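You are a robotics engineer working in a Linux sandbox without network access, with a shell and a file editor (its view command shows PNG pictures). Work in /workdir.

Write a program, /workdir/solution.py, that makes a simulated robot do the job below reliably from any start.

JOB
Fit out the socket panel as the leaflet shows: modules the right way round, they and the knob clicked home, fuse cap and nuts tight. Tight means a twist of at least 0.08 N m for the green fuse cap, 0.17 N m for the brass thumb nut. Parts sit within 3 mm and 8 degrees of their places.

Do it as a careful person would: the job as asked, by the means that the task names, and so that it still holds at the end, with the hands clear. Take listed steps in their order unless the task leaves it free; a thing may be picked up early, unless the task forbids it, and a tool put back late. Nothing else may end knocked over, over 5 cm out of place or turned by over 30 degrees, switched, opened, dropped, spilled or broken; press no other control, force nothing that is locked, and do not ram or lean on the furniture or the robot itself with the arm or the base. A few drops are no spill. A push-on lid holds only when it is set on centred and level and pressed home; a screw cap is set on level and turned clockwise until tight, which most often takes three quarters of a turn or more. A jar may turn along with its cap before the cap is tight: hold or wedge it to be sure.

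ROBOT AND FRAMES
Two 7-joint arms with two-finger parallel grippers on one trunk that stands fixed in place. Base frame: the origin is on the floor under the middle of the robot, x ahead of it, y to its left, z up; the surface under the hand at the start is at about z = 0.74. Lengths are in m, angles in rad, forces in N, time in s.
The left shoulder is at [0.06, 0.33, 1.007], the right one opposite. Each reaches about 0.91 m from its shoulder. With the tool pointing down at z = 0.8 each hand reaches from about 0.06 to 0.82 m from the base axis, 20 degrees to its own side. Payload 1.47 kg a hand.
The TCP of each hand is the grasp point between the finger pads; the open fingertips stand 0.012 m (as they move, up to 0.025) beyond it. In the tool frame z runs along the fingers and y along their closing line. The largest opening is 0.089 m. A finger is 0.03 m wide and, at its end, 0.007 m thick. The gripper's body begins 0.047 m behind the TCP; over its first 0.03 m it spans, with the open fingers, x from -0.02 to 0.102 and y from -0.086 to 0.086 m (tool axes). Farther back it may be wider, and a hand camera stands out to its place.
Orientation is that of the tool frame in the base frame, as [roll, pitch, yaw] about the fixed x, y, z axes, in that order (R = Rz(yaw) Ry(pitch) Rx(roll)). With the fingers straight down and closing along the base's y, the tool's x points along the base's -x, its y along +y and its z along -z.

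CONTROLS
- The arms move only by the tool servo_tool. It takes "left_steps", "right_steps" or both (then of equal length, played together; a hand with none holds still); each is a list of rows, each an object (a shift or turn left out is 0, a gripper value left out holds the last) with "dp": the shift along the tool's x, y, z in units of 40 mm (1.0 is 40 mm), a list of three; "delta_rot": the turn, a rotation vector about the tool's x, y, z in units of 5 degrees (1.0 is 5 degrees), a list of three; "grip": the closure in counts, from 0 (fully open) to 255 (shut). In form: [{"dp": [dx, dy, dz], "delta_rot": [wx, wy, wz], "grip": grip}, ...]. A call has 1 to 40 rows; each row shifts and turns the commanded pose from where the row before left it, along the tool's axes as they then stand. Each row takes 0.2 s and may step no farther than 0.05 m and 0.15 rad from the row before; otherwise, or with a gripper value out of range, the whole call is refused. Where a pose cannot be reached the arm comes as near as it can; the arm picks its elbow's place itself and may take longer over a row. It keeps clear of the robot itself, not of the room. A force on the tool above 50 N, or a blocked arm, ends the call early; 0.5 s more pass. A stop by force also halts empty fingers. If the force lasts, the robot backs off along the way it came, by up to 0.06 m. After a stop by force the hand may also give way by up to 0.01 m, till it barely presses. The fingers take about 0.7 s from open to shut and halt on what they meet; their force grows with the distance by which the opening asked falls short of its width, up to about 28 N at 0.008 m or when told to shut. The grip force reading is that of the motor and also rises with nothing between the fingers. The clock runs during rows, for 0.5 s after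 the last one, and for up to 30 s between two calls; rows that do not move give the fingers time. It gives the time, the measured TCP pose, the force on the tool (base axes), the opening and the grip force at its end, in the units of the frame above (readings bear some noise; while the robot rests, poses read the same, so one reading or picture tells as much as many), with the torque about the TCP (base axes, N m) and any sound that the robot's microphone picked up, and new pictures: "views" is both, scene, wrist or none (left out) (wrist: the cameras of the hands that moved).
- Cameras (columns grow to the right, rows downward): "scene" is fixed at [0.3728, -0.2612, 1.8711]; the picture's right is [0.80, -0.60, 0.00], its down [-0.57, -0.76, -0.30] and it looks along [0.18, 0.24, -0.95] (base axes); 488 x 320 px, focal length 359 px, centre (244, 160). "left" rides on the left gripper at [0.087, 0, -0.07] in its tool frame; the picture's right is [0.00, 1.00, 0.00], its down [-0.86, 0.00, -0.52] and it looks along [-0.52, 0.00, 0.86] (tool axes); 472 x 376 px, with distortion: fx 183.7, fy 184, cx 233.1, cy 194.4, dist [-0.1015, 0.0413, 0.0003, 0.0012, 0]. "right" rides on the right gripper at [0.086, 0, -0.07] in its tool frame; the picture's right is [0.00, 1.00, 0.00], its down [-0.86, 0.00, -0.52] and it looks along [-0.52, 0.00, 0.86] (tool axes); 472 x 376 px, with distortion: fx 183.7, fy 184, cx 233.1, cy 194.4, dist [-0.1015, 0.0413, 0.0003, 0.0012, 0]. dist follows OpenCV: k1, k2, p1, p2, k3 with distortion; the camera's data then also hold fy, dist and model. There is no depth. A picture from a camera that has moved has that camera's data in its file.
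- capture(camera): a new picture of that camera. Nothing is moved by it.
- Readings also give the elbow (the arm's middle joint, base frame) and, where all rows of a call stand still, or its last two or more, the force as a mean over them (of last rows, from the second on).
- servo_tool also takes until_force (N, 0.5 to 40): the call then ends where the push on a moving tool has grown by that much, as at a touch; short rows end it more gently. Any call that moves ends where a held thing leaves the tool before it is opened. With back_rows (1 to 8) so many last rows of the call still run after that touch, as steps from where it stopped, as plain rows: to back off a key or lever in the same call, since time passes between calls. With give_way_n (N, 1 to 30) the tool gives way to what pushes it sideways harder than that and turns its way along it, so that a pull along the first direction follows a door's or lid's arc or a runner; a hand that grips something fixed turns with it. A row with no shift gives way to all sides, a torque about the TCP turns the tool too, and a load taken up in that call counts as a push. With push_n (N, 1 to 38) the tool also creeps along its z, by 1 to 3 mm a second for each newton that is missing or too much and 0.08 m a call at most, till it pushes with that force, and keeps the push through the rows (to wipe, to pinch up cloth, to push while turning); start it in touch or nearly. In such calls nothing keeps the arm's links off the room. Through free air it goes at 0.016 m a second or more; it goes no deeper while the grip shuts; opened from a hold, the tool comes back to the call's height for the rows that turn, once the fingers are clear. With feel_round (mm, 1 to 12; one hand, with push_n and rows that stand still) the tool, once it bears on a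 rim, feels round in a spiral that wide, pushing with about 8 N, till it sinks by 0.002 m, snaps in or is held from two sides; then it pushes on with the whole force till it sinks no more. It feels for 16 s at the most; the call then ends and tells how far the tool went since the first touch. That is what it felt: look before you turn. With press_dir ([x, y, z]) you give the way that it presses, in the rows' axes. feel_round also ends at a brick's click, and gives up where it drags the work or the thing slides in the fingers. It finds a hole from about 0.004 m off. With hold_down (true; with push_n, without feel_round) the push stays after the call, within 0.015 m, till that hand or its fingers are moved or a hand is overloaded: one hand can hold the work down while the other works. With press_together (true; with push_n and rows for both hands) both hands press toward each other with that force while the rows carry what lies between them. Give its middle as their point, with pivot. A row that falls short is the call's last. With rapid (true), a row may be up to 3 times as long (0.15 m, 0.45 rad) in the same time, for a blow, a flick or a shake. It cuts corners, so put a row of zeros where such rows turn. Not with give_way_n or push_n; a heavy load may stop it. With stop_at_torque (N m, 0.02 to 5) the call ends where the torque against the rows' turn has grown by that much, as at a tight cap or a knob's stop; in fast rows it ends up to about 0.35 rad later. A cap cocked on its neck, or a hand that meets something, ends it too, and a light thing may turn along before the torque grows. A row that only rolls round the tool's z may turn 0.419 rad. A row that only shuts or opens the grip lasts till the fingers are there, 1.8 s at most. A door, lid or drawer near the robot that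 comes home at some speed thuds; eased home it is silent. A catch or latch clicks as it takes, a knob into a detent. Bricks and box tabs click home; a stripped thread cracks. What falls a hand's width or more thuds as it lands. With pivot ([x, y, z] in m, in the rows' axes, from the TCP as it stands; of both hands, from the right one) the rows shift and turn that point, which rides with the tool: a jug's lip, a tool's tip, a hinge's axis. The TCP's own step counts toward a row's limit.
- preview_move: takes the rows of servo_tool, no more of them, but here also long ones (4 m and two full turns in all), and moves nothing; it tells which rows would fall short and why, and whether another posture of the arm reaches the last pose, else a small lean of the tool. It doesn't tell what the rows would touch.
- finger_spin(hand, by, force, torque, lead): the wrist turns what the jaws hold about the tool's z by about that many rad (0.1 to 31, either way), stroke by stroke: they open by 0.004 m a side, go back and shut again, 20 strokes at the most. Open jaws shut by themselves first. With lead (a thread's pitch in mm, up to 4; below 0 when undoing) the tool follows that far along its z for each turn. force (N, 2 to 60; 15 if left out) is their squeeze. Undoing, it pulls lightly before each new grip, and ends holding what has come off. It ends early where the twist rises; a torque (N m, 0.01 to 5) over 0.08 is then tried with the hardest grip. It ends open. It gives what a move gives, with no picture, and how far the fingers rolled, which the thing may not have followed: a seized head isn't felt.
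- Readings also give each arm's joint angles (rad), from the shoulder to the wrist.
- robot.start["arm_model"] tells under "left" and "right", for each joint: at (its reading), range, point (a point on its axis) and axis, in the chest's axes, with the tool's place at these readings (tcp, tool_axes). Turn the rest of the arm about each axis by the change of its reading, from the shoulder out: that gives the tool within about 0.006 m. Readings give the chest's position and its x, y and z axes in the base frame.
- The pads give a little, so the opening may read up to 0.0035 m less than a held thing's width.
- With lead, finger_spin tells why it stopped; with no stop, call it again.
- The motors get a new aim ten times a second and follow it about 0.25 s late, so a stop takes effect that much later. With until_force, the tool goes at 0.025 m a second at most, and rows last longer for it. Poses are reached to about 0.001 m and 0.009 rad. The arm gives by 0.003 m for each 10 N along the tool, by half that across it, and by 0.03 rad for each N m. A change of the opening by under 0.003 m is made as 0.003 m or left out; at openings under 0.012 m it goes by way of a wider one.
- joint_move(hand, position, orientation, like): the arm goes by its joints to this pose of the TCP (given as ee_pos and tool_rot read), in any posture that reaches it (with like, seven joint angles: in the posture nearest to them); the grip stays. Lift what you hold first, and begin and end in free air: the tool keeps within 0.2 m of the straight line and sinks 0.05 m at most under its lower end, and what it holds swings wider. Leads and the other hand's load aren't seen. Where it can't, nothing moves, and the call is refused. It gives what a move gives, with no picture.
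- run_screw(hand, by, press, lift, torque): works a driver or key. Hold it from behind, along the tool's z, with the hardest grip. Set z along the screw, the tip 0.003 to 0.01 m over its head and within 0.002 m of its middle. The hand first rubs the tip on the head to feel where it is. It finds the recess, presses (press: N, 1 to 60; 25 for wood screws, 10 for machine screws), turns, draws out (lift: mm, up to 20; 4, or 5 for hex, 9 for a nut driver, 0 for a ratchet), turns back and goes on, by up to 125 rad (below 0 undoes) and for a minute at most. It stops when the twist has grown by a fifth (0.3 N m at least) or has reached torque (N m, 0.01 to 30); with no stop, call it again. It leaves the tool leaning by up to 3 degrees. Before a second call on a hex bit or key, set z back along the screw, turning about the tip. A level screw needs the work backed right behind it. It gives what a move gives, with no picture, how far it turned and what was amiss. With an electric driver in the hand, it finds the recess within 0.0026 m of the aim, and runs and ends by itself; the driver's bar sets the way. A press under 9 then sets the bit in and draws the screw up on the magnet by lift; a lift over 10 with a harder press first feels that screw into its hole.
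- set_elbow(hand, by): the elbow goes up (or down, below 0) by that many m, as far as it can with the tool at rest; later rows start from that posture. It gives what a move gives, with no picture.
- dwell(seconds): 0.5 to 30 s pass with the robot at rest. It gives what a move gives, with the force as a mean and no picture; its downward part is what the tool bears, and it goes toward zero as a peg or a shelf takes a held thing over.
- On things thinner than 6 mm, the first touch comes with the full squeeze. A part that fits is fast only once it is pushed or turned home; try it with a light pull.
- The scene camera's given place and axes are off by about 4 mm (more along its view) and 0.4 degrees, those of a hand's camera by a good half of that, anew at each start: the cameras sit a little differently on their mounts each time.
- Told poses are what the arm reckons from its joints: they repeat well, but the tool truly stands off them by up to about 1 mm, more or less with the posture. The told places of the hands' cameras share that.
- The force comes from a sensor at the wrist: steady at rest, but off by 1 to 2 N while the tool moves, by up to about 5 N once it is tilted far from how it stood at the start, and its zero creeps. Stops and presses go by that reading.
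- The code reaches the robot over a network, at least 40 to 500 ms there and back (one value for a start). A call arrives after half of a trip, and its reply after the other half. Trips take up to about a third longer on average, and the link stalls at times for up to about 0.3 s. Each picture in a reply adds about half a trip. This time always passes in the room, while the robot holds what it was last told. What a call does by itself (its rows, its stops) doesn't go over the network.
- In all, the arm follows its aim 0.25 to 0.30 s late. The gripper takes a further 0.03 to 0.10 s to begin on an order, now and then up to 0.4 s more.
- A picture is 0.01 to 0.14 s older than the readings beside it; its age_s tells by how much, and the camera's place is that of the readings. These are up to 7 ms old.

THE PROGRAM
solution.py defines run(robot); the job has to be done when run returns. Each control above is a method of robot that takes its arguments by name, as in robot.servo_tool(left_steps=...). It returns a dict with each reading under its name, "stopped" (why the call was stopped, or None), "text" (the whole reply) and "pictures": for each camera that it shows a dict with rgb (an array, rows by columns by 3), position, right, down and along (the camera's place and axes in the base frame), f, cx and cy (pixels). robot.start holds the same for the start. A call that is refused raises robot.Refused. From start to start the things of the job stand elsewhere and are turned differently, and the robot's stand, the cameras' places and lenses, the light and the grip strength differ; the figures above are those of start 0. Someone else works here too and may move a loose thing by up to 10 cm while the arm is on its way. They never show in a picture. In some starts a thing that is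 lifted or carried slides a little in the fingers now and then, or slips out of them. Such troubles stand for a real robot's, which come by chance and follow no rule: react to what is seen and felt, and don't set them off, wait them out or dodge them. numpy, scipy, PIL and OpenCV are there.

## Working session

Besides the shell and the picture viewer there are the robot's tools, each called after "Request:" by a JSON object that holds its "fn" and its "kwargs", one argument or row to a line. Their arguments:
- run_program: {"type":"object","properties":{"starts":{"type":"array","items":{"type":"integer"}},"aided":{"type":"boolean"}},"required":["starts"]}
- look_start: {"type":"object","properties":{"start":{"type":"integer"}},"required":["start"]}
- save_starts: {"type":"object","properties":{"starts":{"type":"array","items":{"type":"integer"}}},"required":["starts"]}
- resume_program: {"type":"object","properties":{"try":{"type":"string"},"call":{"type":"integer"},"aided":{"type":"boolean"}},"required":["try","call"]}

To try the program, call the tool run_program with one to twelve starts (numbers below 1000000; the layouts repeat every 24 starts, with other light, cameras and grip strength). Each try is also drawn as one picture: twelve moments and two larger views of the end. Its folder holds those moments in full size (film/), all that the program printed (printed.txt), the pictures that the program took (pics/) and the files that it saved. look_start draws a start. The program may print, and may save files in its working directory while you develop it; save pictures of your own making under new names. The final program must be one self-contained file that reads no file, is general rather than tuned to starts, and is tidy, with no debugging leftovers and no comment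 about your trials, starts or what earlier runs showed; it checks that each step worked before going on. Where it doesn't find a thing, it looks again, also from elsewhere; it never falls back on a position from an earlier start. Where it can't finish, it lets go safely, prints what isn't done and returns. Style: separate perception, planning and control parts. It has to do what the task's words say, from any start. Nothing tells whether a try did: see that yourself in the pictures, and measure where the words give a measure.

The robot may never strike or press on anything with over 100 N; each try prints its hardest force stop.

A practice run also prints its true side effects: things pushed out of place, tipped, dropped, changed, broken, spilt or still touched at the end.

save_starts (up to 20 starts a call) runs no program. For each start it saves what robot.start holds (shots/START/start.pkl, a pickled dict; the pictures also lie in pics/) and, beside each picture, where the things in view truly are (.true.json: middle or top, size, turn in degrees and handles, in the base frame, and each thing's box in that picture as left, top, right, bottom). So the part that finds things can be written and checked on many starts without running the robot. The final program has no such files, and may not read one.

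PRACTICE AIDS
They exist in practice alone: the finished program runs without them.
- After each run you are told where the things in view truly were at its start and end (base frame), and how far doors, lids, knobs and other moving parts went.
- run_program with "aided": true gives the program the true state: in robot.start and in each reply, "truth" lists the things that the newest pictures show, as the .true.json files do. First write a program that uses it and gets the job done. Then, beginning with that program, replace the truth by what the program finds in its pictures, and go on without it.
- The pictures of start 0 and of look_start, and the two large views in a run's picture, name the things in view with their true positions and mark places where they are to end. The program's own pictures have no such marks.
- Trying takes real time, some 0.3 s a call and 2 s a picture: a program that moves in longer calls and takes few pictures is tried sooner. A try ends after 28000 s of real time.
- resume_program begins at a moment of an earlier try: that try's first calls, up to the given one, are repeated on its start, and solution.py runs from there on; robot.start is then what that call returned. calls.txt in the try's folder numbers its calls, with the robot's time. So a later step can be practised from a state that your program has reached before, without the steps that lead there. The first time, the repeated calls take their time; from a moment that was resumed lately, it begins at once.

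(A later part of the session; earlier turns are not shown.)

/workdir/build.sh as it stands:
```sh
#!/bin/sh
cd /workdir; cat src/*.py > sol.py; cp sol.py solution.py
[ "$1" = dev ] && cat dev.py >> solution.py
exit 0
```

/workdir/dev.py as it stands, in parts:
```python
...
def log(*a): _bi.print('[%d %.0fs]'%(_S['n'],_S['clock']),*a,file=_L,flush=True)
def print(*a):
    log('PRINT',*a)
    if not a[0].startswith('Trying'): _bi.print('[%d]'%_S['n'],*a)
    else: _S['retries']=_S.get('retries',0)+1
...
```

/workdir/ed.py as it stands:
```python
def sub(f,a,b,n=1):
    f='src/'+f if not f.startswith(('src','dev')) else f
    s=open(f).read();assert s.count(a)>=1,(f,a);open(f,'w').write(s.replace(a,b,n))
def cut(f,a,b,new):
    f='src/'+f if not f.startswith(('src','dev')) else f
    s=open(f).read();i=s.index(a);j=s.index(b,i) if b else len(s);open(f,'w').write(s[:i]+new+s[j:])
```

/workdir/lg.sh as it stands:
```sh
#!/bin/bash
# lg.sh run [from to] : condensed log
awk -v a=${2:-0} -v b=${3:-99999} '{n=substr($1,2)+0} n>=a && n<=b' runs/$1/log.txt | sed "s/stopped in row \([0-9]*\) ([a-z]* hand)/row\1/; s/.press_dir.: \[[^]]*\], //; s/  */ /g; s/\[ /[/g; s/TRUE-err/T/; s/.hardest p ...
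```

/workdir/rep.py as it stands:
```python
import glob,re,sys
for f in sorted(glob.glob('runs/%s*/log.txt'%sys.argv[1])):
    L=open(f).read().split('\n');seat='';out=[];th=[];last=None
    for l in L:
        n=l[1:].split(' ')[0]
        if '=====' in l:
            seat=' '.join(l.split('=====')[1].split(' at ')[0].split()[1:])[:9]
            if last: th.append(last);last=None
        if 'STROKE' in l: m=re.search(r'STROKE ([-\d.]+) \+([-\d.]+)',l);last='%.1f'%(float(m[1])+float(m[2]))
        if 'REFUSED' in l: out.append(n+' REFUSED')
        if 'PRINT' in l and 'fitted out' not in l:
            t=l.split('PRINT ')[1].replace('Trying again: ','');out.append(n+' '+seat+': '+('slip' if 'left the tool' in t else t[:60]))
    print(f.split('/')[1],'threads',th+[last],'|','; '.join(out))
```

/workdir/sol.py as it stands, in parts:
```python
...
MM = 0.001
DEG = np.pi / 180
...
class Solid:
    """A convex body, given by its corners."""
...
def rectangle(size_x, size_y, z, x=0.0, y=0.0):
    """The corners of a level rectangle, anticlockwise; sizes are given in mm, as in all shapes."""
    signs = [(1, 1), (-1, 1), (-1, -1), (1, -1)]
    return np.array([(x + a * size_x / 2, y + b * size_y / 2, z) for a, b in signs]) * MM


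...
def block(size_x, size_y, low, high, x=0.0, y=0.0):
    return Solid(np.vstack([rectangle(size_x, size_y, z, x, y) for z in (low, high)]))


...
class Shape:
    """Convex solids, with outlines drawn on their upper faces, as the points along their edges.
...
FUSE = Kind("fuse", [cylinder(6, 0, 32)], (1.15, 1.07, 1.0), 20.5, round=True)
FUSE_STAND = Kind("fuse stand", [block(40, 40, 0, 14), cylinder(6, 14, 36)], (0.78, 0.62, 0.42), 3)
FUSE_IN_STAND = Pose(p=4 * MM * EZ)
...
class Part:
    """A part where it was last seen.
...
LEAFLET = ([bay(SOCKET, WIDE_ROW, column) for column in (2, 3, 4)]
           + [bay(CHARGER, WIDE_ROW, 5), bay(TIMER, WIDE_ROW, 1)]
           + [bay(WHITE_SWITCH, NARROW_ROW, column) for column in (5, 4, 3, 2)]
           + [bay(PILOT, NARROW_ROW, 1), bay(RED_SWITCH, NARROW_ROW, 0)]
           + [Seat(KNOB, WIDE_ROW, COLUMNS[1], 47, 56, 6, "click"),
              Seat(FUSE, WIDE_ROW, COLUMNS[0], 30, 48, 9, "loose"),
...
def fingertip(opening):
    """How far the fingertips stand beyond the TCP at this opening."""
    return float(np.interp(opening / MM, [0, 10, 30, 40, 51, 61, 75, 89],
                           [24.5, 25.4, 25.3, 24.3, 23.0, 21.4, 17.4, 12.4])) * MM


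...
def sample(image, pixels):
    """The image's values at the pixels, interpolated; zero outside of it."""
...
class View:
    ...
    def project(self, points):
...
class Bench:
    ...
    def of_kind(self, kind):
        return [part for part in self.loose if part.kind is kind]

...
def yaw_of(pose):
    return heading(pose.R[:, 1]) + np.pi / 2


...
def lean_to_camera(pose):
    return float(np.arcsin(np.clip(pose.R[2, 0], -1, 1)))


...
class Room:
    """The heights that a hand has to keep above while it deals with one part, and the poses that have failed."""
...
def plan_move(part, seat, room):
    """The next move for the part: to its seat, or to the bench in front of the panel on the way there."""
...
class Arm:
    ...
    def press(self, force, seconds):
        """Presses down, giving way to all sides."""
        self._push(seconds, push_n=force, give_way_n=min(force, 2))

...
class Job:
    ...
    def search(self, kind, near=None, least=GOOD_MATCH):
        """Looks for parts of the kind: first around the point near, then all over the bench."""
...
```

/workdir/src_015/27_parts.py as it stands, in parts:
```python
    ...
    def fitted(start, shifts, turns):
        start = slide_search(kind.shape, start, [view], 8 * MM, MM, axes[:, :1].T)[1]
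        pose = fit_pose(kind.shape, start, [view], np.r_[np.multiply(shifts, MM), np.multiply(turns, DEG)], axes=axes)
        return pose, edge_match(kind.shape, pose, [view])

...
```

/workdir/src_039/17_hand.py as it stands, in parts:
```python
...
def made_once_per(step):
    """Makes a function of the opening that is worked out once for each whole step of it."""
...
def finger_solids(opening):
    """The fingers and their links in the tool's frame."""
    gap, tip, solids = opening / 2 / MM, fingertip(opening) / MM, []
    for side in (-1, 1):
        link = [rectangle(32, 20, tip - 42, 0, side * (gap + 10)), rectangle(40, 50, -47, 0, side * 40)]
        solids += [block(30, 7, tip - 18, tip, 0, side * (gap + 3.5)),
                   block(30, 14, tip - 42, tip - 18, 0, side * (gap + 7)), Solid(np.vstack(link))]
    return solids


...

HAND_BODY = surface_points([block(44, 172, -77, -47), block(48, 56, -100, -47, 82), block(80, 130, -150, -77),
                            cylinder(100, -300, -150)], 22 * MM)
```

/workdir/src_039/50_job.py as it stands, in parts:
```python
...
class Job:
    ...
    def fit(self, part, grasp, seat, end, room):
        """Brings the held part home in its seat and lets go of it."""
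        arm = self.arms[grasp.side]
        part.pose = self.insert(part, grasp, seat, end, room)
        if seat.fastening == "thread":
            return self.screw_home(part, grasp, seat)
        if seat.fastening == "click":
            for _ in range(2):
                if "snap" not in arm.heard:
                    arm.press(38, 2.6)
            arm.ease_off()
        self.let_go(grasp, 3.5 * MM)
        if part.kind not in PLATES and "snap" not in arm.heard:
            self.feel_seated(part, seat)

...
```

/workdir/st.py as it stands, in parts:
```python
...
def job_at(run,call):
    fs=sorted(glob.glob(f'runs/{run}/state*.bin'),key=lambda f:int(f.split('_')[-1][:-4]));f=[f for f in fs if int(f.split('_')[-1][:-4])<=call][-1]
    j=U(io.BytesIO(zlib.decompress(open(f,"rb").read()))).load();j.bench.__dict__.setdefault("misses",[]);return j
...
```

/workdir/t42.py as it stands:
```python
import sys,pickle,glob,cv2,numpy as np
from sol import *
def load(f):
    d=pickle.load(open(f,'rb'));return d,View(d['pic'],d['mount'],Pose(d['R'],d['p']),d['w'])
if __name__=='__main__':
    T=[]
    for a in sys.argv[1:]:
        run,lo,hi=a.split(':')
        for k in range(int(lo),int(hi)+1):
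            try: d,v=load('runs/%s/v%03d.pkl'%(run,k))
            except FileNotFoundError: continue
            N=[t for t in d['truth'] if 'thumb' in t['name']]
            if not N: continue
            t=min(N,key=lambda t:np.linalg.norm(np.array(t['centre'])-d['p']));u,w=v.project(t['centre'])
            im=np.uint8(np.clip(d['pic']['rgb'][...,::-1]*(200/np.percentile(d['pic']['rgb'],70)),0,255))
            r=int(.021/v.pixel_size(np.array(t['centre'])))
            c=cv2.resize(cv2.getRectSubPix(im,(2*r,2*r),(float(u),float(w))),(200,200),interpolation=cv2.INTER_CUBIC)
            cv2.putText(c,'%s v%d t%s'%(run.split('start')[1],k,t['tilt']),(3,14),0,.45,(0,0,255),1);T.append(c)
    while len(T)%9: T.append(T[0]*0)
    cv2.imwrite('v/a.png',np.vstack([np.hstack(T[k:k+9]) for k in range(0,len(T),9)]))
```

View /workdir/v/a.png

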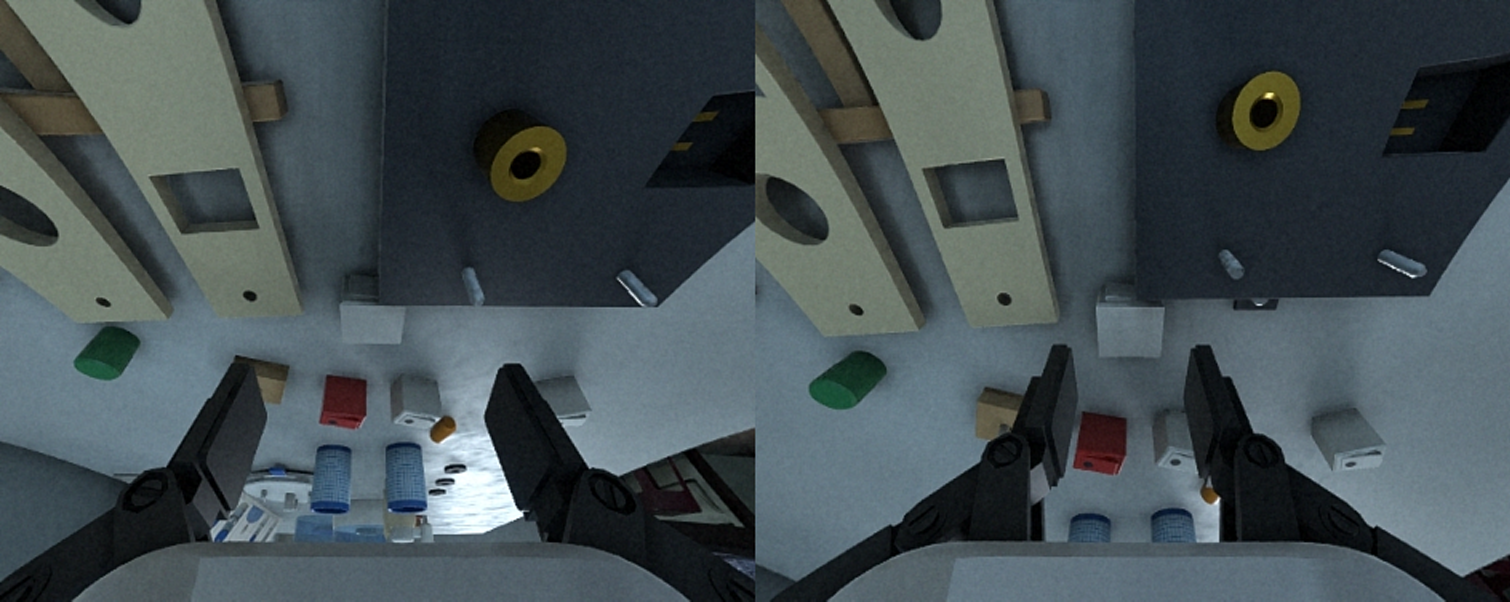

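```bash
cd /workdir && cat > t50.py <<'E'
import cv2,numpy as np
from sol import *
from t42 import load
T=[]
for k in (34,31):
  d,v=load('runs/039_start36/v%03d.pkl'%k);gap=d['w']/2/MM;tip=fingertip(d['w'])/MM
  for X in (15,6):
    z,y=np.mgrid[6:-50:-.1,-5:35:.1]
    s=-1
    im=np.uint8(np.clip(255*(sample(np.float32(d['pic']['rgb'][...,::-1]),v.project(v.tool(np.dstack([z*0+X,s*(gap+y),tip+z])*MM)))/130)**.6,0,255)).copy()
    for a in range(0,35,5): cv2.line(im,(50+10*a,0),(50+10*a,8),(0,0,255));cv2.putText(im,str(a),(44+10*a,20),0,.4,(0,0,255))
    for a in range(0,50,5): cv2.line(im,(0,60+10*a),(8,60+10*a),(0,0,255));cv2.putText(im,str(a),(10,64+10*a),0,.4,(0,0,255))
    cv2.polylines(im,[np.int32([(50,60),(120,60),(120,240),(190,240),(190,480),(250,480)])],False,(0,255,0))
    T.append(im)
cv2.imwrite('v/a.png',np.hstack(T))
E
python3 t50.py
```

```text
(no output)
```

View /workdir/v/a.png

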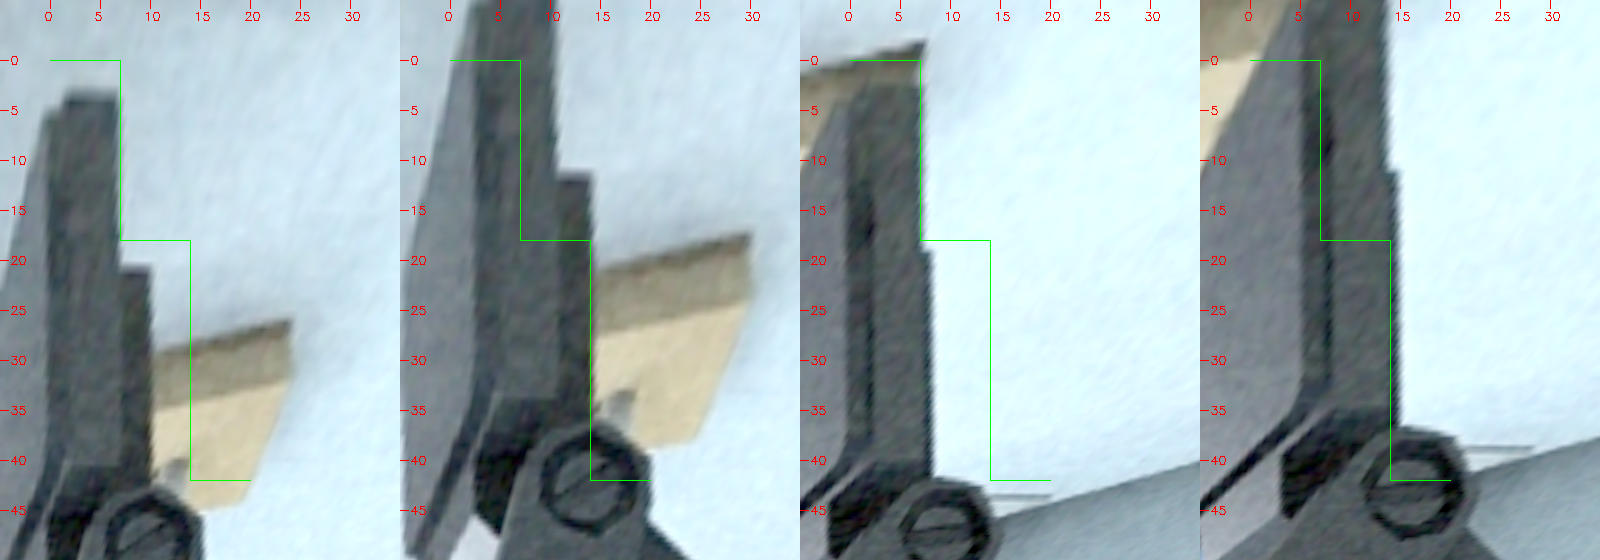

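```bash
cd /workdir; cat > t51.py <<'E'
import sys
from st import *
out=[]
for run in sorted(glob.glob('runs/03[029]_*')):
    b=job_at(run[5:],45).bench
    for seat in LEAFLET:
        L=b.of_kind(FUSE_STAND if seat.kind is FUSE else seat.kind)
        if L:
            part=min(L,key=lambda p:np.linalg.norm(p.centre-(.4,0,.74)))
            if seat.kind is FUSE: part=Part(FUSE,part.pose*FUSE_IN_STAND,sure=True,stand=part)
            m=plan_move(part,seat,Room(b,part.stand or part));g=part.pose*m.grasp.hold
            out.append((run[5:],seat.kind.name,m.grasp.side[0],round(yaw_of(g)/DEG),round(lean_to_camera(g)/DEG),round(m.grasp.opening*1000),m.seats,round(float(m.grasp.cost),2),round(float(m.cost),2)))
            if seat.kind is not FUSE: b.loose.remove(part)
        b.fitted.append((seat.kind,seat.pose))
pickle.dump(out,open(sys.argv[1],'wb'))
E
./build.sh; (python3 t51.py v/p_old.pkl &) ; sleep 8; cat > e.py <<'E'
from ed import *
cut('17_hand.py','    """The fingers and their links','HAND_BODY','''    """The fingers, with the ribs on their backs, and then their two links, in the tool's frame."""
    gap, tip = opening / 2 / MM, fingertip(opening) / MM
    fingers = [block(width, thick, tip - back, tip - front, 0, side * (gap + thick / 2)) for side in (-1, 1)
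               for width, thick, back, front in ((30, 7, 18, 0), (12, 14, 18, 9), (30, 14, 42, 18))]
    links = [[rectangle(32, 20, tip - 42, 0, side * (gap + 10)), rectangle(40, 50, -47, 0, side * 40)]
             for side in (-1, 1)]
    return fingers + [Solid(np.vstack(link)) for link in links]


@made_once_per(MM)
def finger_points(opening):
    solids = finger_solids(opening)
    fingers = Shape(solids[:-2], spacing=5 * MM)
    return np.vstack([fingers.points] + [solid.corners for solid in solids])


''')
sub('50_job.py','''            for _ in range(2):
                if "snap" not in arm.heard:
                    arm.press(38, 2.6)
''','''            arm.press(20 if "snap" in arm.heard else 38, 2.6)
            if "snap" not in arm.heard:
                arm.press(38, 2.6)
''')
E
python3 e.py; ./build.sh; time python3 t51.py v/p_new.pkl; sleep 5; python3 - <<'E'
import pickle
A,B=(pickle.load(open('/workdir/v/p_%s.pkl'%n,'rb')) for n in('old','new'))
print(len(A),sum(a[:7]!=b[:7] for a,b in zip(A,B)))
for a,b in zip(A,B):
    if b[-1]-a[-1]>.15 or a[6]!=b[6] or (a[5]!=b[5] and (a[3]-b[3])%180==0): print(a,b[2:])
E
```

```text
559 38
('030_start47', 'narrow plate', 'r', 94, 0, 60, True, 0.06, 0.08) ('r', 94, 15, 60, True, 0.09, 0.3)
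('032_start49', 'red switch', 'l', 8, 0, 41, False, 0.12, 2.29) ('l', -82, 0, 49, False, 0.34, 2.51)
('032_start52', 'narrow plate', 'r', 91, 0, 60, True, 0.05, 0.07) ('r', 91, 15, 55, True, 0.19, 0.27)
real	1m16.722s
user	1m15.612s
sys	0m0.492s
```

```bash
cd /workdir && ls runs/033_start75 | head; sed -n 60,64p runs/033_start75/calls.txt | cut -c1-250; grep -n -i -E "above|overload|50 N" runs/033_start75/calls.txt runs/035_start90/calls.txt | head -5 | cut -c1-250; grep -h -B2 -A2 -E "exceed|above|over 50|limit" runs/039_start50/log.txt | cut -c1-260 | head -12; awk 'length>120' solution.py; python3 -m pyflakes solution.py 2>&1 | head
```

```text
calls.txt
film
film.png
pics
printed.txt
solution.py
60 141.4 s servo_tool
61 142.6 s joint_move
62 145.3 s servo_tool
63 146.9 s servo_tool
64 149.3 s servo_tool
[437 673s]     servo l 12 {'until_force': 4} p [528.8   5.5 808.5] F [ 0.7 -0.4 -0.2] w18.1 q [ 33  30   2 103  -2  47   6] ['stopped in row 7 (left hand): TOUCH']
[437 673s] OFFERED d[-0.3 -0.1 10.8] r[0.14, 0.05, 0.01]
[438 675s]     servo l 13 {'press_dir': [0.002, 0.0016, 1.0], 'push_n': 38, 'give_way_n': 2} p [530.4   4.4 795.4] F [ 1.7 -1.4 -0.6] w18.1 q [ 33  31   2 104  -2  44   6] ['heard: snap', 'stopped in row 7 (left hand): the force on the tool passed its limit at
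[439 677s]     servo l 8 {'press_dir': [-0.01, -0.0006, 0.9999], 'push_n': 1, 'give_way_n': 1} p [530.4   4.4 795.4] F [ 1.2 -0.8  0.2] w18.1 q [ 33  31   2 104  -2  44   6] 
[440 678s]     servo l 1  p [530.2   4.  795.4] F [ 0.3 -1.9  2.3] w24.4 q [ 33  31   2 104  -2  43   6] 
python3.13: No module named pyflakes
```

```bash
cd /workdir && cat > e.py <<'E'
from ed import *
sub('50_job.py','''            arm.press(20 if "snap" in arm.heard else 38, 2.6)
            if "snap" not in arm.heard:
                arm.press(38, 2.6)
''','''            for force in (20, 38, 38):
                arm.press(force, 2.6)
                if "snap" in arm.heard:
                    break
''')
E
python3 e.py; ./build.sh dev
```

```text
(no output)
```

Request:
{"fn": "run_program", "kwargs": {
  "starts": [47,49,52,36,31,79,81,85],
  "aided": true
}}

```text
start 47: the program ran to its end; ended at 1520 s after 757 calls; force stops 0; side effects: none; picture: runs/040_start47/film.png
truly, at the start (base frame, m): white cartridge fuse middle [0.648, 0.285, 0.76], turned 77.0 degrees; narrow cover plate middle [0.694, -0.071, 0.756], turned -87.0 degrees; wide cover plate middle [0.774, -0.066, 0.756], turned -87.0 degrees; white socket module middle [0.423, -0.334, 0.756], turned -111.0 degrees; white socket module middle [0.453, -0.412, 0.756], turned 81.0 degrees; white socket module middle [0.532, -0.355, 0.756], turned -116.0 degrees; grey charger module middle [0.609, -0.455, 0.756], turned -87.0 degrees; blue timer module middle [0.68, -0.359, 0.761], turned -16.0 degrees; white switch module middle [0.42, 0.158, 0.757], turned -115.0 degrees; white switch module middle [0.37, 0.235, 0.751], turned 36.0 degrees; white switch module middle [0.507, 0.235, 0.757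], turned -69.0 degrees; white switch module middle [0.622, 0.194, 0.757], turned -80.0 degrees; red switch module middle [0.673, 0.169, 0.757], turned -77.0 degrees; amber pilot light middle [0.737, 0.224, 0.749], turned -168.0 degrees; black timer knob middle [0.751, -0.415, 0.748], turned 78.0 degrees; green fuse cap middle [0.754, 0.29, 0.754], turned -141.0 degrees
truly, at the end (base frame, m): narrow cover plate middle [0.529, -0.079, 0.774], turned -90.0 degrees; wide cover plate middle [0.596, -0.08, 0.774], turned -90.0 degrees; white socket module middle [0.596, -0.051, 0.77], turned -90.0 degrees; white socket module middle [0.596, -0.165, 0.77], turned -90.0 degrees; white socket module middle [0.596, -0.108, 0.77], turned -91.0 degrees; grey charger module middle [0.596, -0.222, 0.77], turned -90.0 degrees; blue timer module middle [0.596, 0.006, 0.775], turned -89.0 degrees; white switch module middle [0.529, -0.222, 0.772], turned -90.0 degrees; white switch module middle [0.529, -0.165, 0.771], turned -90.0 degrees; white switch module middle [0.529, -0.108, 0.771], turned -90.0 degrees; white switch module middle [0.529, -0.051, 0.772], turned -90.0 degrees; red switch module middle [0.529, 0.063, 0.771], turned -90.0 degrees; amber pilot light middle [0.529, 0.006, 0.771], turned 76.0 degrees; black timer knob middle [0.596, 0.006, 0.795], turned 107.0 degrees; green fuse cap middle [0.596, 0.063, 0.793], turned -163.0 degrees; brass thumb nut middle [0.529, 0.11, 0.784], turned 127.0 degrees
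[757] The panel is fitted out.
done 20 calls 757 views 69 clock 1519.6 real 1806 elbow y -0.38 retries None

start 49: the program ran to its end; ended at 1592 s after 813 calls; force stops 0; side effects: none; picture: runs/040_start49/film.png
truly, at the start (base frame, m): narrow cover plate middle [0.7, -0.03, 0.756], turned -90.0 degrees; wide cover plate middle [0.78, -0.03, 0.756], turned -90.0 degrees; white socket module middle [0.48, -0.328, 0.756], turned -71.0 degrees; white socket module middle [0.54, -0.409, 0.756], turned -101.0 degrees; white socket module middle [0.613, -0.317, 0.756], turned -90.0 degrees; grey charger module middle [0.544, -0.511, 0.756], turned -131.0 degrees; blue timer module middle [0.621, -0.383, 0.761], turned -109.0 degrees; white switch module middle [0.509, 0.284, 0.757], turned -66.0 degrees; white switch module middle [0.584, 0.383, 0.751], turned -106.0 degrees; white switch module middle [0.602, 0.227, 0.751], turned 45.0 degrees; white switch module middle [0.647, 0.343, 0.757], turned -74.0 degrees; red switch module middle [0.667, 0.213, 0.751], turned -172.0 degrees; amber pilot light middle [0.649, 0.038, 0.749], turned -135.0 degrees; black timer knob middle [0.621, -0.443, 0.748], turned 95.0 degrees; green fuse cap middle [0.626, 0.291, 0.754], turned -22.0 degrees; brass thumb nut middle [0.747, -0.28, 0.746], turned 66.0 degrees
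truly, at the end (base frame, m): narrow cover plate middle [0.529, -0.03, 0.774], turned -90.0 degrees; wide cover plate middle [0.596, -0.03, 0.774], turned -90.0 degrees; white socket module middle [0.596, -0.001, 0.77], turned -90.0 degrees; white socket module middle [0.596, -0.115, 0.77], turned -90.0 degrees; white socket module middle [0.596, -0.058, 0.77], turned -90.0 degrees; grey charger module middle [0.596, -0.172, 0.77], turned -91.0 degrees; blue timer module middle [0.596, 0.056, 0.775], turned -90.0 degrees; white switch module middle [0.529, -0.115, 0.771], turned -90.0 degrees; white switch module middle [0.529, -0.001, 0.771], turned -90.0 degrees; white switch module middle [0.529, -0.172, 0.772], turned -91.0 degrees; white switch module middle [0.529, -0.058, 0.771], turned -90.0 degrees; red switch module middle [0.529, 0.113, 0.772], turned -90.0 degrees; amber pilot light middle [0.529, 0.056, 0.771], turned 104.0 degrees; black timer knob middle [0.596, 0.056, 0.795], turned 137.0 degrees; green fuse cap middle [0.596, 0.113, 0.793], turned -30.0 degrees; brass thumb nut middle [0.596, -0.22, 0.784], turned 144.0 degrees
[813] The panel is fitted out.
done 20 calls 813 views 78 clock 1591.9 real 1776 elbow y -0.3888 retries None

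start 52: the program ran to its end; ended at 1554 s after 796 calls; force stops 1, the hardest at 56 N; side effects: none; picture: runs/040_start52/film.png
truly, at the start (base frame, m): white cartridge fuse middle [0.716, 0.175, 0.76], turned 93.0 degrees; narrow cover plate middle [0.684, -0.076, 0.756], turned -89.0 degrees; wide cover plate middle [0.764, -0.075, 0.756], turned -89.0 degrees; white socket module middle [0.521, -0.377, 0.756], turned -112.0 degrees; white socket module middle [0.434, -0.34, 0.756], turned -4.0 degrees; white socket module middle [0.588, -0.384, 0.756], turned -90.0 degrees; grey charger module middle [0.568, -0.537, 0.756], turned -9.0 degrees; blue timer module middle [0.67, -0.389, 0.761], turned -89.0 degrees; white switch module middle [0.401, 0.067, 0.757], turned -113.0 degrees; white switch module middle [0.428, 0.125, 0.757], turned -55.0 degrees; white switch module middle [0.499, 0.224, 0.751], turned -134.0 degrees; white switch module middle [0.518, 0.284, 0.757], turned -91.0 degrees; red switch module middle [0.643, 0.182, 0.751], turned -29.0 degrees; amber pilot light middle [0.782, 0.2, 0.749], turned -2.0 degrees; black timer knob middle [0.66, -0.48, 0.748], turned -65.0 degrees; green fuse cap middle [0.765, 0.272, 0.754], turned -169.0 degrees
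truly, at the end (base frame, m): narrow cover plate middle [0.529, -0.08, 0.774], turned -90.0 degrees; wide cover plate middle [0.596, -0.079, 0.774], turned -90.0 degrees; white socket module middle [0.596, -0.108, 0.77], turned -90.0 degrees; white socket module middle [0.596, -0.051, 0.77], turned -90.0 degrees; white socket module middle [0.596, -0.165, 0.77], turned -89.0 degrees; grey charger module middle [0.596, -0.222, 0.77], turned -90.0 degrees; blue timer module middle [0.596, 0.006, 0.775], turned -90.0 degrees; white switch module middle [0.529, -0.222, 0.771], turned -90.0 degrees; white switch module middle [0.529, -0.165, 0.771], turned -90.0 degrees; white switch module middle [0.529, -0.108, 0.771], turned -91.0 degrees; white switch module middle [0.529, -0.051, 0.771], turned -90.0 degrees; red switch module middle [0.529, 0.063, 0.771], turned -90.0 degrees; amber pilot light middle [0.529, 0.006, 0.77], turned -73.0 degrees; black timer knob middle [0.596, 0.006, 0.795], turned -17.0 degrees; green fuse cap middle [0.596, 0.063, 0.793], turned 169.0 degrees; brass thumb nut middle [0.529, -0.27, 0.784], turned 37.0 degrees
[796] The panel is fitted out.
done 20 calls 796 views 73 clock 1554.3 real 1848 elbow y -0.401 retries None

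start 36: the program ran to its end; ended at 1561 s after 871 calls; force stops 0; side effects: none; picture: runs/040_start36/film.png
truly, at the start (base frame, m): white cartridge fuse middle [0.721, 0.336, 0.76], turned 71.0 degrees; narrow cover plate middle [0.704, 0.044, 0.756], turned -87.0 degrees; wide cover plate middle [0.784, 0.048, 0.756], turned -87.0 degrees; white socket module middle [0.448, -0.198, 0.756], turned -94.0 degrees; white socket module middle [0.491, -0.339, 0.756], turned -81.0 degrees; white socket module middle [0.581, -0.278, 0.756], turned -86.0 degrees; grey charger module middle [0.618, -0.357, 0.756], turned -114.0 degrees; blue timer module middle [0.69, -0.291, 0.761], turned -68.0 degrees; white switch module middle [0.577, 0.29, 0.757], turned -88.0 degrees; white switch module middle [0.481, 0.353, 0.757], turned -73.0 degrees; white switch module middle [0.634, 0.251, 0.751], turned -92.0 degrees; white switch module middle [0.6, 0.348, 0.757], turned -111.0 degrees; red switch module middle [0.656, 0.349, 0.757], turned -104.0 degrees; amber pilot light middle [0.563, 0.423, 0.749], turned -100.0 degrees; black timer knob middle [0.717, -0.369, 0.748], turned 1.0 degrees; green fuse cap middle [0.811, 0.293, 0.754], turned 0.0 degrees
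truly, at the end (base frame, m): narrow cover plate middle [0.529, 0.02, 0.774], turned -90.0 degrees; wide cover plate middle [0.596, 0.021, 0.774], turned -90.0 degrees; white socket module middle [0.596, 0.049, 0.77], turned -90.0 degrees; white socket module middle [0.596, -0.065, 0.77], turned -90.0 degrees; white socket module middle [0.596, -0.008, 0.77], turned -90.0 degrees; grey charger module middle [0.596, -0.122, 0.77], turned -90.0 degrees; blue timer module middle [0.596, 0.106, 0.775], turned -90.0 degrees; white switch module middle [0.529, -0.122, 0.772], turned -90.0 degrees; white switch module middle [0.529, -0.008, 0.771], turned -90.0 degrees; white switch module middle [0.529, -0.065, 0.772], turned -90.0 degrees; white switch module middle [0.529, 0.049, 0.771], turned -90.0 degrees; red switch module middle [0.529, 0.163, 0.771], turned -90.0 degrees; amber pilot light middle [0.529, 0.106, 0.771], turned 91.0 degrees; black timer knob middle [0.596, 0.106, 0.795], turned 48.0 degrees; green fuse cap middle [0.596, 0.163, 0.793], turned 25.0 degrees; brass thumb nut middle [0.529, -0.17, 0.784], turned 156.0 degrees
[871] The panel is fitted out.
done 20 calls 871 views 90 clock 1561.2 real 1847 elbow y -0.364 retries 2

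start 31: the program ran to its end; ended at 2200 s after 1040 calls; force stops 0; side effects: none; picture: runs/040_start31/film.png
truly, at the start (base frame, m): white cartridge fuse middle [0.685, 0.338, 0.76], turned 119.0 degrees; narrow cover plate middle [0.687, 0.012, 0.756], turned -88.0 degrees; wide cover plate middle [0.767, 0.015, 0.756], turned -88.0 degrees; white socket module middle [0.448, -0.203, 0.756], turned -114.0 degrees; white socket module middle [0.497, -0.376, 0.756], turned -92.0 degrees; white socket module middle [0.609, -0.268, 0.756], turned -119.0 degrees; grey charger module middle [0.644, -0.425, 0.756], turned -51.0 degrees; blue timer module middle [0.692, -0.258, 0.761], turned -95.0 degrees; white switch module middle [0.48, 0.267, 0.757], turned -85.0 degrees; white switch module middle [0.428, 0.382, 0.751], turned -64.0 degrees; white switch module middle [0.541, 0.291, 0.751], turned 60.0 degrees; white switch module middle [0.536, 0.364, 0.757], turned -125.0 degrees; red switch module middle [0.712, 0.267, 0.751], turned -31.0 degrees; amber pilot light middle [0.446, 0.187, 0.749], turned 150.0 degrees; black timer knob middle [0.759, -0.357, 0.748], turned 139.0 degrees; green fuse cap middle [0.703, 0.399, 0.754], turned 104.0 degrees
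truly, at the end (base frame, m): narrow cover plate middle [0.529, 0.019, 0.774], turned -90.0 degrees; wide cover plate middle [0.596, 0.02, 0.774], turned -90.0 degrees; white socket module middle [0.596, 0.048, 0.77], turned -90.0 degrees; white socket module middle [0.596, -0.066, 0.771], turned -90.0 degrees; white socket module middle [0.596, -0.009, 0.77], turned -89.0 degrees; grey charger module middle [0.596, -0.122, 0.77], turned -90.0 degrees; blue timer module middle [0.596, 0.106, 0.775], turned -90.0 degrees; white switch module middle [0.529, -0.122, 0.771], turned -90.0 degrees; white switch module middle [0.529, -0.009, 0.771], turned -91.0 degrees; white switch module middle [0.529, -0.066, 0.771], turned -90.0 degrees; white switch module middle [0.529, 0.049, 0.771], turned -90.0 degrees; red switch module middle [0.529, 0.163, 0.771], turned -89.0 degrees; amber pilot light middle [0.529, 0.105, 0.771], turned -71.0 degrees; black timer knob middle [0.596, 0.106, 0.795], turned -177.0 degrees; green fuse cap middle [0.596, 0.163, 0.793], turned 52.0 degrees; brass thumb nut middle [0.529, -0.17, 0.784], turned 62.0 degrees
[1040] The panel is fitted out.
done 20 calls 1040 views 115 clock 2200.1 real 2318 elbow y -0.3641 retries 3

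start 79: the program ran to its end; ended at 1699 s after 920 calls; force stops 0; side effects: none; picture: runs/040_start79/film.png
truly, at the start (base frame, m): white cartridge fuse middle [0.685, 0.338, 0.76], turned 119.0 degrees; narrow cover plate middle [0.687, 0.012, 0.756], turned -88.0 degrees; wide cover plate middle [0.767, 0.015, 0.756], turned -88.0 degrees; white socket module middle [0.448, -0.203, 0.756], turned -114.0 degrees; white socket module middle [0.497, -0.376, 0.756], turned -92.0 degrees; white socket module middle [0.609, -0.268, 0.756], turned -119.0 degrees; grey charger module middle [0.644, -0.425, 0.756], turned -51.0 degrees; blue timer module middle [0.692, -0.258, 0.761], turned -95.0 degrees; white switch module middle [0.48, 0.267, 0.757], turned -85.0 degrees; white switch module middle [0.428, 0.382, 0.751], turned -64.0 degrees; white switch module middle [0.541, 0.291, 0.751], turned 60.0 degrees; white switch module middle [0.536, 0.364, 0.757], turned -125.0 degrees; red switch module middle [0.712, 0.267, 0.751], turned -31.0 degrees; amber pilot light middle [0.446, 0.187, 0.749], turned 150.0 degrees; black timer knob middle [0.759, -0.357, 0.748], turned 139.0 degrees; green fuse cap middle [0.703, 0.399, 0.754], turned 104.0 degrees
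truly, at the end (base frame, m): narrow cover plate middle [0.529, 0.019, 0.774], turned -90.0 degrees; wide cover plate middle [0.596, 0.02, 0.774], turned -90.0 degrees; white socket module middle [0.596, 0.048, 0.77], turned -90.0 degrees; white socket module middle [0.596, -0.065, 0.77], turned -90.0 degrees; white socket module middle [0.596, -0.009, 0.77], turned -90.0 degrees; grey charger module middle [0.596, -0.123, 0.77], turned -90.0 degrees; blue timer module middle [0.596, 0.106, 0.775], turned -90.0 degrees; white switch module middle [0.529, -0.122, 0.771], turned -90.0 degrees; white switch module middle [0.529, -0.008, 0.772], turned -90.0 degrees; white switch module middle [0.529, -0.066, 0.771], turned -90.0 degrees; white switch module middle [0.529, 0.049, 0.771], turned -90.0 degrees; red switch module middle [0.529, 0.163, 0.772], turned -90.0 degrees; amber pilot light middle [0.529, 0.106, 0.771], turned -47.0 degrees; black timer knob middle [0.596, 0.106, 0.795], turned 177.0 degrees; green fuse cap middle [0.596, 0.162, 0.793], turned 35.0 degrees; brass thumb nut middle [0.529, -0.17, 0.784], turned 74.0 degrees
[920] The panel is fitted out.
done 20 calls 920 views 94 clock 1699.3 real 1954 elbow y -0.3631 retries 3

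start 81: the program ran to its end; ended at 1598 s after 826 calls; force stops 0; side effects: none; picture: runs/040_start81/film.png
truly, at the start (base frame, m): narrow cover plate middle [0.709, -0.046, 0.756], turned -89.0 degrees; wide cover plate middle [0.789, -0.044, 0.756], turned -89.0 degrees; white socket module middle [0.539, -0.33, 0.756], turned -100.0 degrees; white socket module middle [0.469, -0.368, 0.756], turned 41.0 degrees; white socket module middle [0.61, -0.315, 0.756], turned -74.0 degrees; grey charger module middle [0.622, -0.413, 0.756], turned 36.0 degrees; blue timer module middle [0.679, -0.323, 0.761], turned -80.0 degrees; white switch module middle [0.434, 0.234, 0.757], turned -96.0 degrees; white switch module middle [0.472, 0.342, 0.757], turned -103.0 degrees; white switch module middle [0.612, 0.199, 0.751], turned 162.0 degrees; white switch module middle [0.483, 0.279, 0.757], turned -103.0 degrees; red switch module middle [0.573, 0.247, 0.757], turned -85.0 degrees; amber pilot light middle [0.442, 0.072, 0.749], turned -37.0 degrees; black timer knob middle [0.781, -0.426, 0.748], turned -10.0 degrees; green fuse cap middle [0.715, 0.398, 0.754], turned 44.0 degrees; brass thumb nut middle [0.751, -0.288, 0.746], turned 89.0 degrees
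truly, at the end (base frame, m): narrow cover plate middle [0.529, -0.03, 0.774], turned -90.0 degrees; wide cover plate middle [0.596, -0.03, 0.774], turned -90.0 degrees; white socket module middle [0.596, -0.002, 0.771], turned -90.0 degrees; white socket module middle [0.596, -0.059, 0.77], turned -90.0 degrees; white socket module middle [0.596, -0.116, 0.77], turned -90.0 degrees; grey charger module middle [0.596, -0.173, 0.77], turned -90.0 degrees; blue timer module middle [0.596, 0.055, 0.775], turned -90.0 degrees; white switch module middle [0.529, -0.172, 0.771], turned -90.0 degrees; white switch module middle [0.529, -0.001, 0.771], turned -90.0 degrees; white switch module middle [0.529, -0.115, 0.771], turned -91.0 degrees; white switch module middle [0.529, -0.058, 0.771], turned -90.0 degrees; red switch module middle [0.529, 0.113, 0.771], turned -90.0 degrees; amber pilot light middle [0.529, 0.056, 0.771], turned -74.0 degrees; black timer knob middle [0.596, 0.055, 0.795], turned 66.0 degrees; green fuse cap middle [0.596, 0.113, 0.793], turned 81.0 degrees; brass thumb nut middle [0.529, -0.22, 0.784], turned 96.0 degrees
[826] The panel is fitted out.
done 20 calls 826 views 80 clock 1598.0 real 1835 elbow y -0.3801 retries 1

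start 85: the program ran to its end; ended at 1664 s after 825 calls; force stops 0; side effects: none; picture: runs/040_start85/film.png
truly, at the start (base frame, m): white cartridge fuse middle [0.755, 0.297, 0.76], turned 90.0 degrees; narrow cover plate middle [0.7, 0.02, 0.756], turned -90.0 degrees; wide cover plate middle [0.78, 0.02, 0.756], turned -90.0 degrees; white socket module middle [0.452, -0.213, 0.756], turned -75.0 degrees; white socket module middle [0.507, -0.325, 0.756], turned -119.0 degrees; white socket module middle [0.574, -0.276, 0.756], turned -88.0 degrees; grey charger module middle [0.706, -0.468, 0.756], turned 88.0 degrees; blue timer module middle [0.674, -0.26, 0.761], turned -46.0 degrees; white switch module middle [0.446, 0.246, 0.757], turned -55.0 degrees; white switch module middle [0.529, 0.409, 0.751], turned 114.0 degrees; white switch module middle [0.506, 0.311, 0.757], turned -92.0 degrees; white switch module middle [0.455, 0.296, 0.757], turned -86.0 degrees; red switch module middle [0.677, 0.286, 0.751], turned -141.0 degrees; amber pilot light middle [0.553, 0.355, 0.749], turned -161.0 degrees; black timer knob middle [0.652, -0.338, 0.748], turned 115.0 degrees; green fuse cap middle [0.658, 0.367, 0.754], turned 116.0 degrees
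truly, at the end (base frame, m): narrow cover plate middle [0.529, 0.02, 0.774], turned -90.0 degrees; wide cover plate middle [0.596, 0.02, 0.774], turned -90.0 degrees; white socket module middle [0.596, 0.049, 0.77], turned -89.0 degrees; white socket module middle [0.596, -0.065, 0.77], turned -90.0 degrees; white socket module middle [0.596, -0.008, 0.77], turned -89.0 degrees; grey charger module middle [0.596, -0.122, 0.771], turned -90.0 degrees; blue timer module middle [0.596, 0.106, 0.775], turned -90.0 degrees; white switch module middle [0.529, -0.122, 0.771], turned -90.0 degrees; white switch module middle [0.529, 0.049, 0.772], turned -90.0 degrees; white switch module middle [0.529, -0.008, 0.771], turned -90.0 degrees; white switch module middle [0.529, -0.065, 0.771], turned -89.0 degrees; red switch module middle [0.529, 0.163, 0.771], turned -90.0 degrees; amber pilot light middle [0.529, 0.106, 0.771], turned -73.0 degrees; black timer knob middle [0.596, 0.106, 0.795], turned 160.0 degrees; green fuse cap middle [0.596, 0.163, 0.793], turned 109.0 degrees; brass thumb nut middle [0.596, -0.17, 0.784], turned 162.0 degrees
[825] The panel is fitted out.
done 20 calls 825 views 76 clock 1663.5 real 1873 elbow y -0.386 retries None
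```

```bash
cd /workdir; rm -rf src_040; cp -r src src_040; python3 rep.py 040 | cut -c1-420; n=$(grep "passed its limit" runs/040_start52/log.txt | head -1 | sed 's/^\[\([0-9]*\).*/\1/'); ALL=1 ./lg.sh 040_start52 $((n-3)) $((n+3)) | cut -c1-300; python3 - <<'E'
import glob,re,collections
C=collections.Counter()
for f in sorted(glob.glob('/workdir/runs/040_*/log.txt')):
    for blk in open(f).read().split('=====')[1:13]:
        seq=[]
        for l in blk.split('\n'):
            m=re.search(r"'push_n': (\d+)",l)
            if m and (int(m[1])>10 or 'snap' in l): seq.append(m[1]+'*'*('snap' in l))
        C[' '.join(seq)]+=1
print(C)
E
```

```text
040_start31 threads ['18.7', '38.2', '37.8', '38.1', '38.1'] | 403 red switc: slip; 678 thumb nut: slip; 766 thumb nut: slip
040_start36 threads ['18.7', '38.0', '38.0', '38.2', '38.2'] | 67 socket: the socket is not where it was.; 594 thumb nut: slip
040_start47 threads ['18.8', '38.0', '38.3', '38.0', '38.2'] | 
040_start49 threads ['18.7', '38.1', '38.1', '38.0', '37.9'] | 
040_start52 threads ['18.8', '38.0', '37.9', '38.4', '38.1'] | 
040_start79 threads ['18.8', '38.2', '38.1', '38.2', '38.2'] | 450 timer kno: the fingers did not close on the timer knob as planned.; 764 thumb nut: slip; 783 thumb nut: slip
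040_start81 threads ['18.7', '37.9', '37.7', '38.1', '38.1'] | 44 socket: the socket is not where it was.
040_start85 threads ['18.7', '38.1', '37.8', '38.2', '38.1'] | 
346 l 1 p [528.6 6.4 839.7] F [-0.1 0.5 0. ] w0.0 
347 joint l 0 p [529.2 5.6 841.3] F [0.2 0.8 -0.1] w0.0 
347 TRIM d[0.2 -0.3 -0.2] r[0.24, -0.0, -0.08] -> d[0.2 -0.3 -0.2] r[0.24, -0.0, -0.08]
348 l 13 {uf: 3} p [529.6 5.6 815.7] F [-0.3 0.6 0.5] w0.0 [row11: TOUCH]
349 l 13 {push_n: 38, gw: 2} p [529.3 5.6 811.2] F [-0.6 0.6 1.7] w0.0 [heard: snap, row7: the force on the tool passed its limit at 56 N (the readings are from after the stop)]
350 l 8 {push_n: 1, gw: 1} p [529.5 5.7 811.3] F [-0.5 0.4 0.9] w0.0 
351 l 3 p [529.6 5.5 856. ] F [-0.2 0.6 -0.3] w0.0 
351 ===== the red switch at 142 mm in the narrow row real 775
352 l 1 p [529.9 5.3 856.4] F [-0.3 0.6 0.2] w88.8 
Counter({'20 38*': 68, '20*': 26, '20 38 38 38*': 2})
```

```bash
cd /workdir && ./lg.sh 040_start52 338 345 | cut -c1-200; grep -c "'until_force': 3} .*w0.0" runs/040_*/log.txt | tr '\n' ' '; echo; ./lg.sh 040_start36 55 72 | grep -v view | cut -c1-260; echo; ./lg.sh 040_start81 34 46 | grep -E "PLAN|AGAIN|SEARCH" | cut -c1-330; echo; ./lg.sh 040_start79 428 456 | grep -v view | cut -c1-200
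```

```text
339 l 12 {uf: 4} p [528.7 6. 809.1] F [-0.1 0.5 0. ] w18.1 [row7: TOUCH]
339 OFFERED d[0.2 -0.2 11.5] r[-0.08, 0.05, -0.07]
340 l 13 {push_n: 20, gw: 2} p [529.7 5.5 802.4] F [-1.3 1.8 19.6] w18.1 
341 l 13 {push_n: 38, gw: 2} p [530.2 5.1 795.6] F [-0.6 1.4 38.3] w18.1 
342 l 13 {push_n: 38, gw: 2} p [530.2 5.1 795.5] F [0.6 0.1 39.1] w18.1 
343 l 8 {push_n: 1, gw: 1} p [529.4 5.9 796.1] F [3.2 -1.7 1. ] w18.1 
runs/040_start31/log.txt:1 runs/040_start36/log.txt:1 runs/040_start47/log.txt:1 runs/040_start49/log.txt:1 runs/040_start52/log.txt:3 runs/040_start79/log.txt:1 runs/040_start81/log.txt:1 runs/040_start85/log.txt:1 
55 ===== the socket at -28 mm in the wide row real 230
55 PLAN right (580.5 -278.4 783.1 tw94 ln-0) w42/56 -> (595.8 -8.5 797.1 tw90 ln0) SEATS 0.07
58 AGAIN False 0.08/0.22 d[0. 0. 0.] r[0.0, 0.0, 0.0] 
67 SEARCHED socket [(0.65, , array([490.3, -339.3, 756. ]), T [-0.7 -0.3 -0. ] yaw -81.0 tilt 0 foot 0.74), (0.65, , array([493.1, -252.5, 756. ]), TRUE-err [0.1 -0.5 -0. ] yaw -85.0 tilt 0 foot 0.74)]
67 PRINT Trying again: the socket is not where it was.
68 PLAN right (493.1 -252.5 783.1 tw96 ln0) w42/56 -> (595.8 -8.5 797.1 tw90 ln-0) SEATS 0.06
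71 AGAIN True 0.63/0.72 d[0. -0.7 -0. ] r[-0.0, 0.0, -0.33] T [0.1 -1.2 -0. ] yaw -85.0 tilt 0 foot 0.74

34 PLAN right (538.7 -329.7 783.1 tw-10 ln0) w42/56 -> (595.7 -0.8 797.1 tw0 ln0) SEATS 0.03
37 AGAIN False 0.13/0.02 d[0. 0. 0.] r[0.0, 0.0, 0.0] 
44 SEARCHED socket [(0.65, , array([610.3, -314.4, 756. ]), T [0.3 0.6 -0. ] yaw -74.0 tilt 0 foot 0.74), (0.61, , array([469.1, -367.1, 756. ]), TRUE-err [0.1 0.9 -0. ] yaw 41.0 tilt 0 foot 0.74), (0.70, , array([514.9, -279. , 756. ]), TRUE-err [-0.1 1. 0. ] yaw -96.0 tilt 0 foot 0.74)]
45 PLAN right (514.9 -279.0 783.1 tw84 ln-0) w42/56 -> (595.7 -0.8 797.1 tw90 ln-0) SEATS 0.06

429 l 13 {uf: 4} p [528.6 162.5 809.7] F [0.5 0. 0. ] w22.1 [row8: TOUCH]
429 OFFERED d[-0.2 -0.2 11.1] r[0.03, -0.17, 0.0]
430 l 13 {push_n: 20, gw: 2} p [528.2 162.8 802.3] F [-0.6 0.5 19. ] w22.1 
431 l 13 {push_n: 38, gw: 2} p [528.5 162.7 797.5] F [-0.9 0.8 38.1] w22.1 [heard: snap]
432 l 8 {push_n: 1, gw: 1} p [528.4 162.9 797.5] F [3.6 -1. 0.5] w22.1 
434 ===== the timer knob at 86 mm in the wide row real 866
434 PLAN right (758.9 -357.9 768.3 tw-1 ln0) w24/38 -> (596.2 105.6 815.3 tw45 ln-0) SEATS 0.09
438 AGAIN True 0.55/0.66 d[1.9 0.1 -0. ] r[0.0, 0.0, 0.0] T [1.8 -0.8 -0. ] yaw 139.0 tilt 0 foot 0.74
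440 r 5 {uf: 5} p [760.7 -358.2 768.2] F [0.4 -0.2 0.1] w38.0 
450 SEARCHED timer knob [(0.61, , array([686.3, -351.3, 748. ]), T [0.3 -0.3 -0. ] yaw 130.0 tilt 0 foot 0.74)]
450 PRINT Trying again: the fingers did not close on the timer knob as planned.
451 PLAN right (686.3 -351.3 768.3 tw-1 ln0) w24/38 -> (596.2 105.6 815.3 tw45 ln0) SEATS 0.07
454 AGAIN True 0.60/0.69 d[0.3 -0.2 -0. ] r[0.0, 0.0, 0.0] T [0.5 -0.5 -0. ] yaw 130.0 tilt 0 foot 0.74
456 r 5 {uf: 5} p [686.8 -351.5 768.3] F [0.3 -0.5 -0.1] w38.5 
```

```bash
cd /workdir && ./build.sh && awk 'length>120' solution.py; grep -n -E "open\(|pickle|truth|time\.|TODO|debug" solution.py | grep -v "is_open" ; python3 - <<'E'
import ast,re,collections
s=open('/workdir/solution.py').read();t=ast.parse(s)
c=collections.Counter(re.findall(r'[A-Za-z_]\w*',s))
names={n.name for n in ast.walk(t) if isinstance(n,(ast.FunctionDef,ast.ClassDef))}|{n.id for n in ast.walk(t) if isinstance(n,ast.Name) and isinstance(n.ctx,ast.Store)}
print('used once:',[n for n in names if c[n]==1])
E
md5sum solution.py
```

```text
used once: ['__call__', '__mul__', 'run', '__post_init__', '__str__']
82f277c8fcc142f2b3ce102b476258ea  solution.py
```

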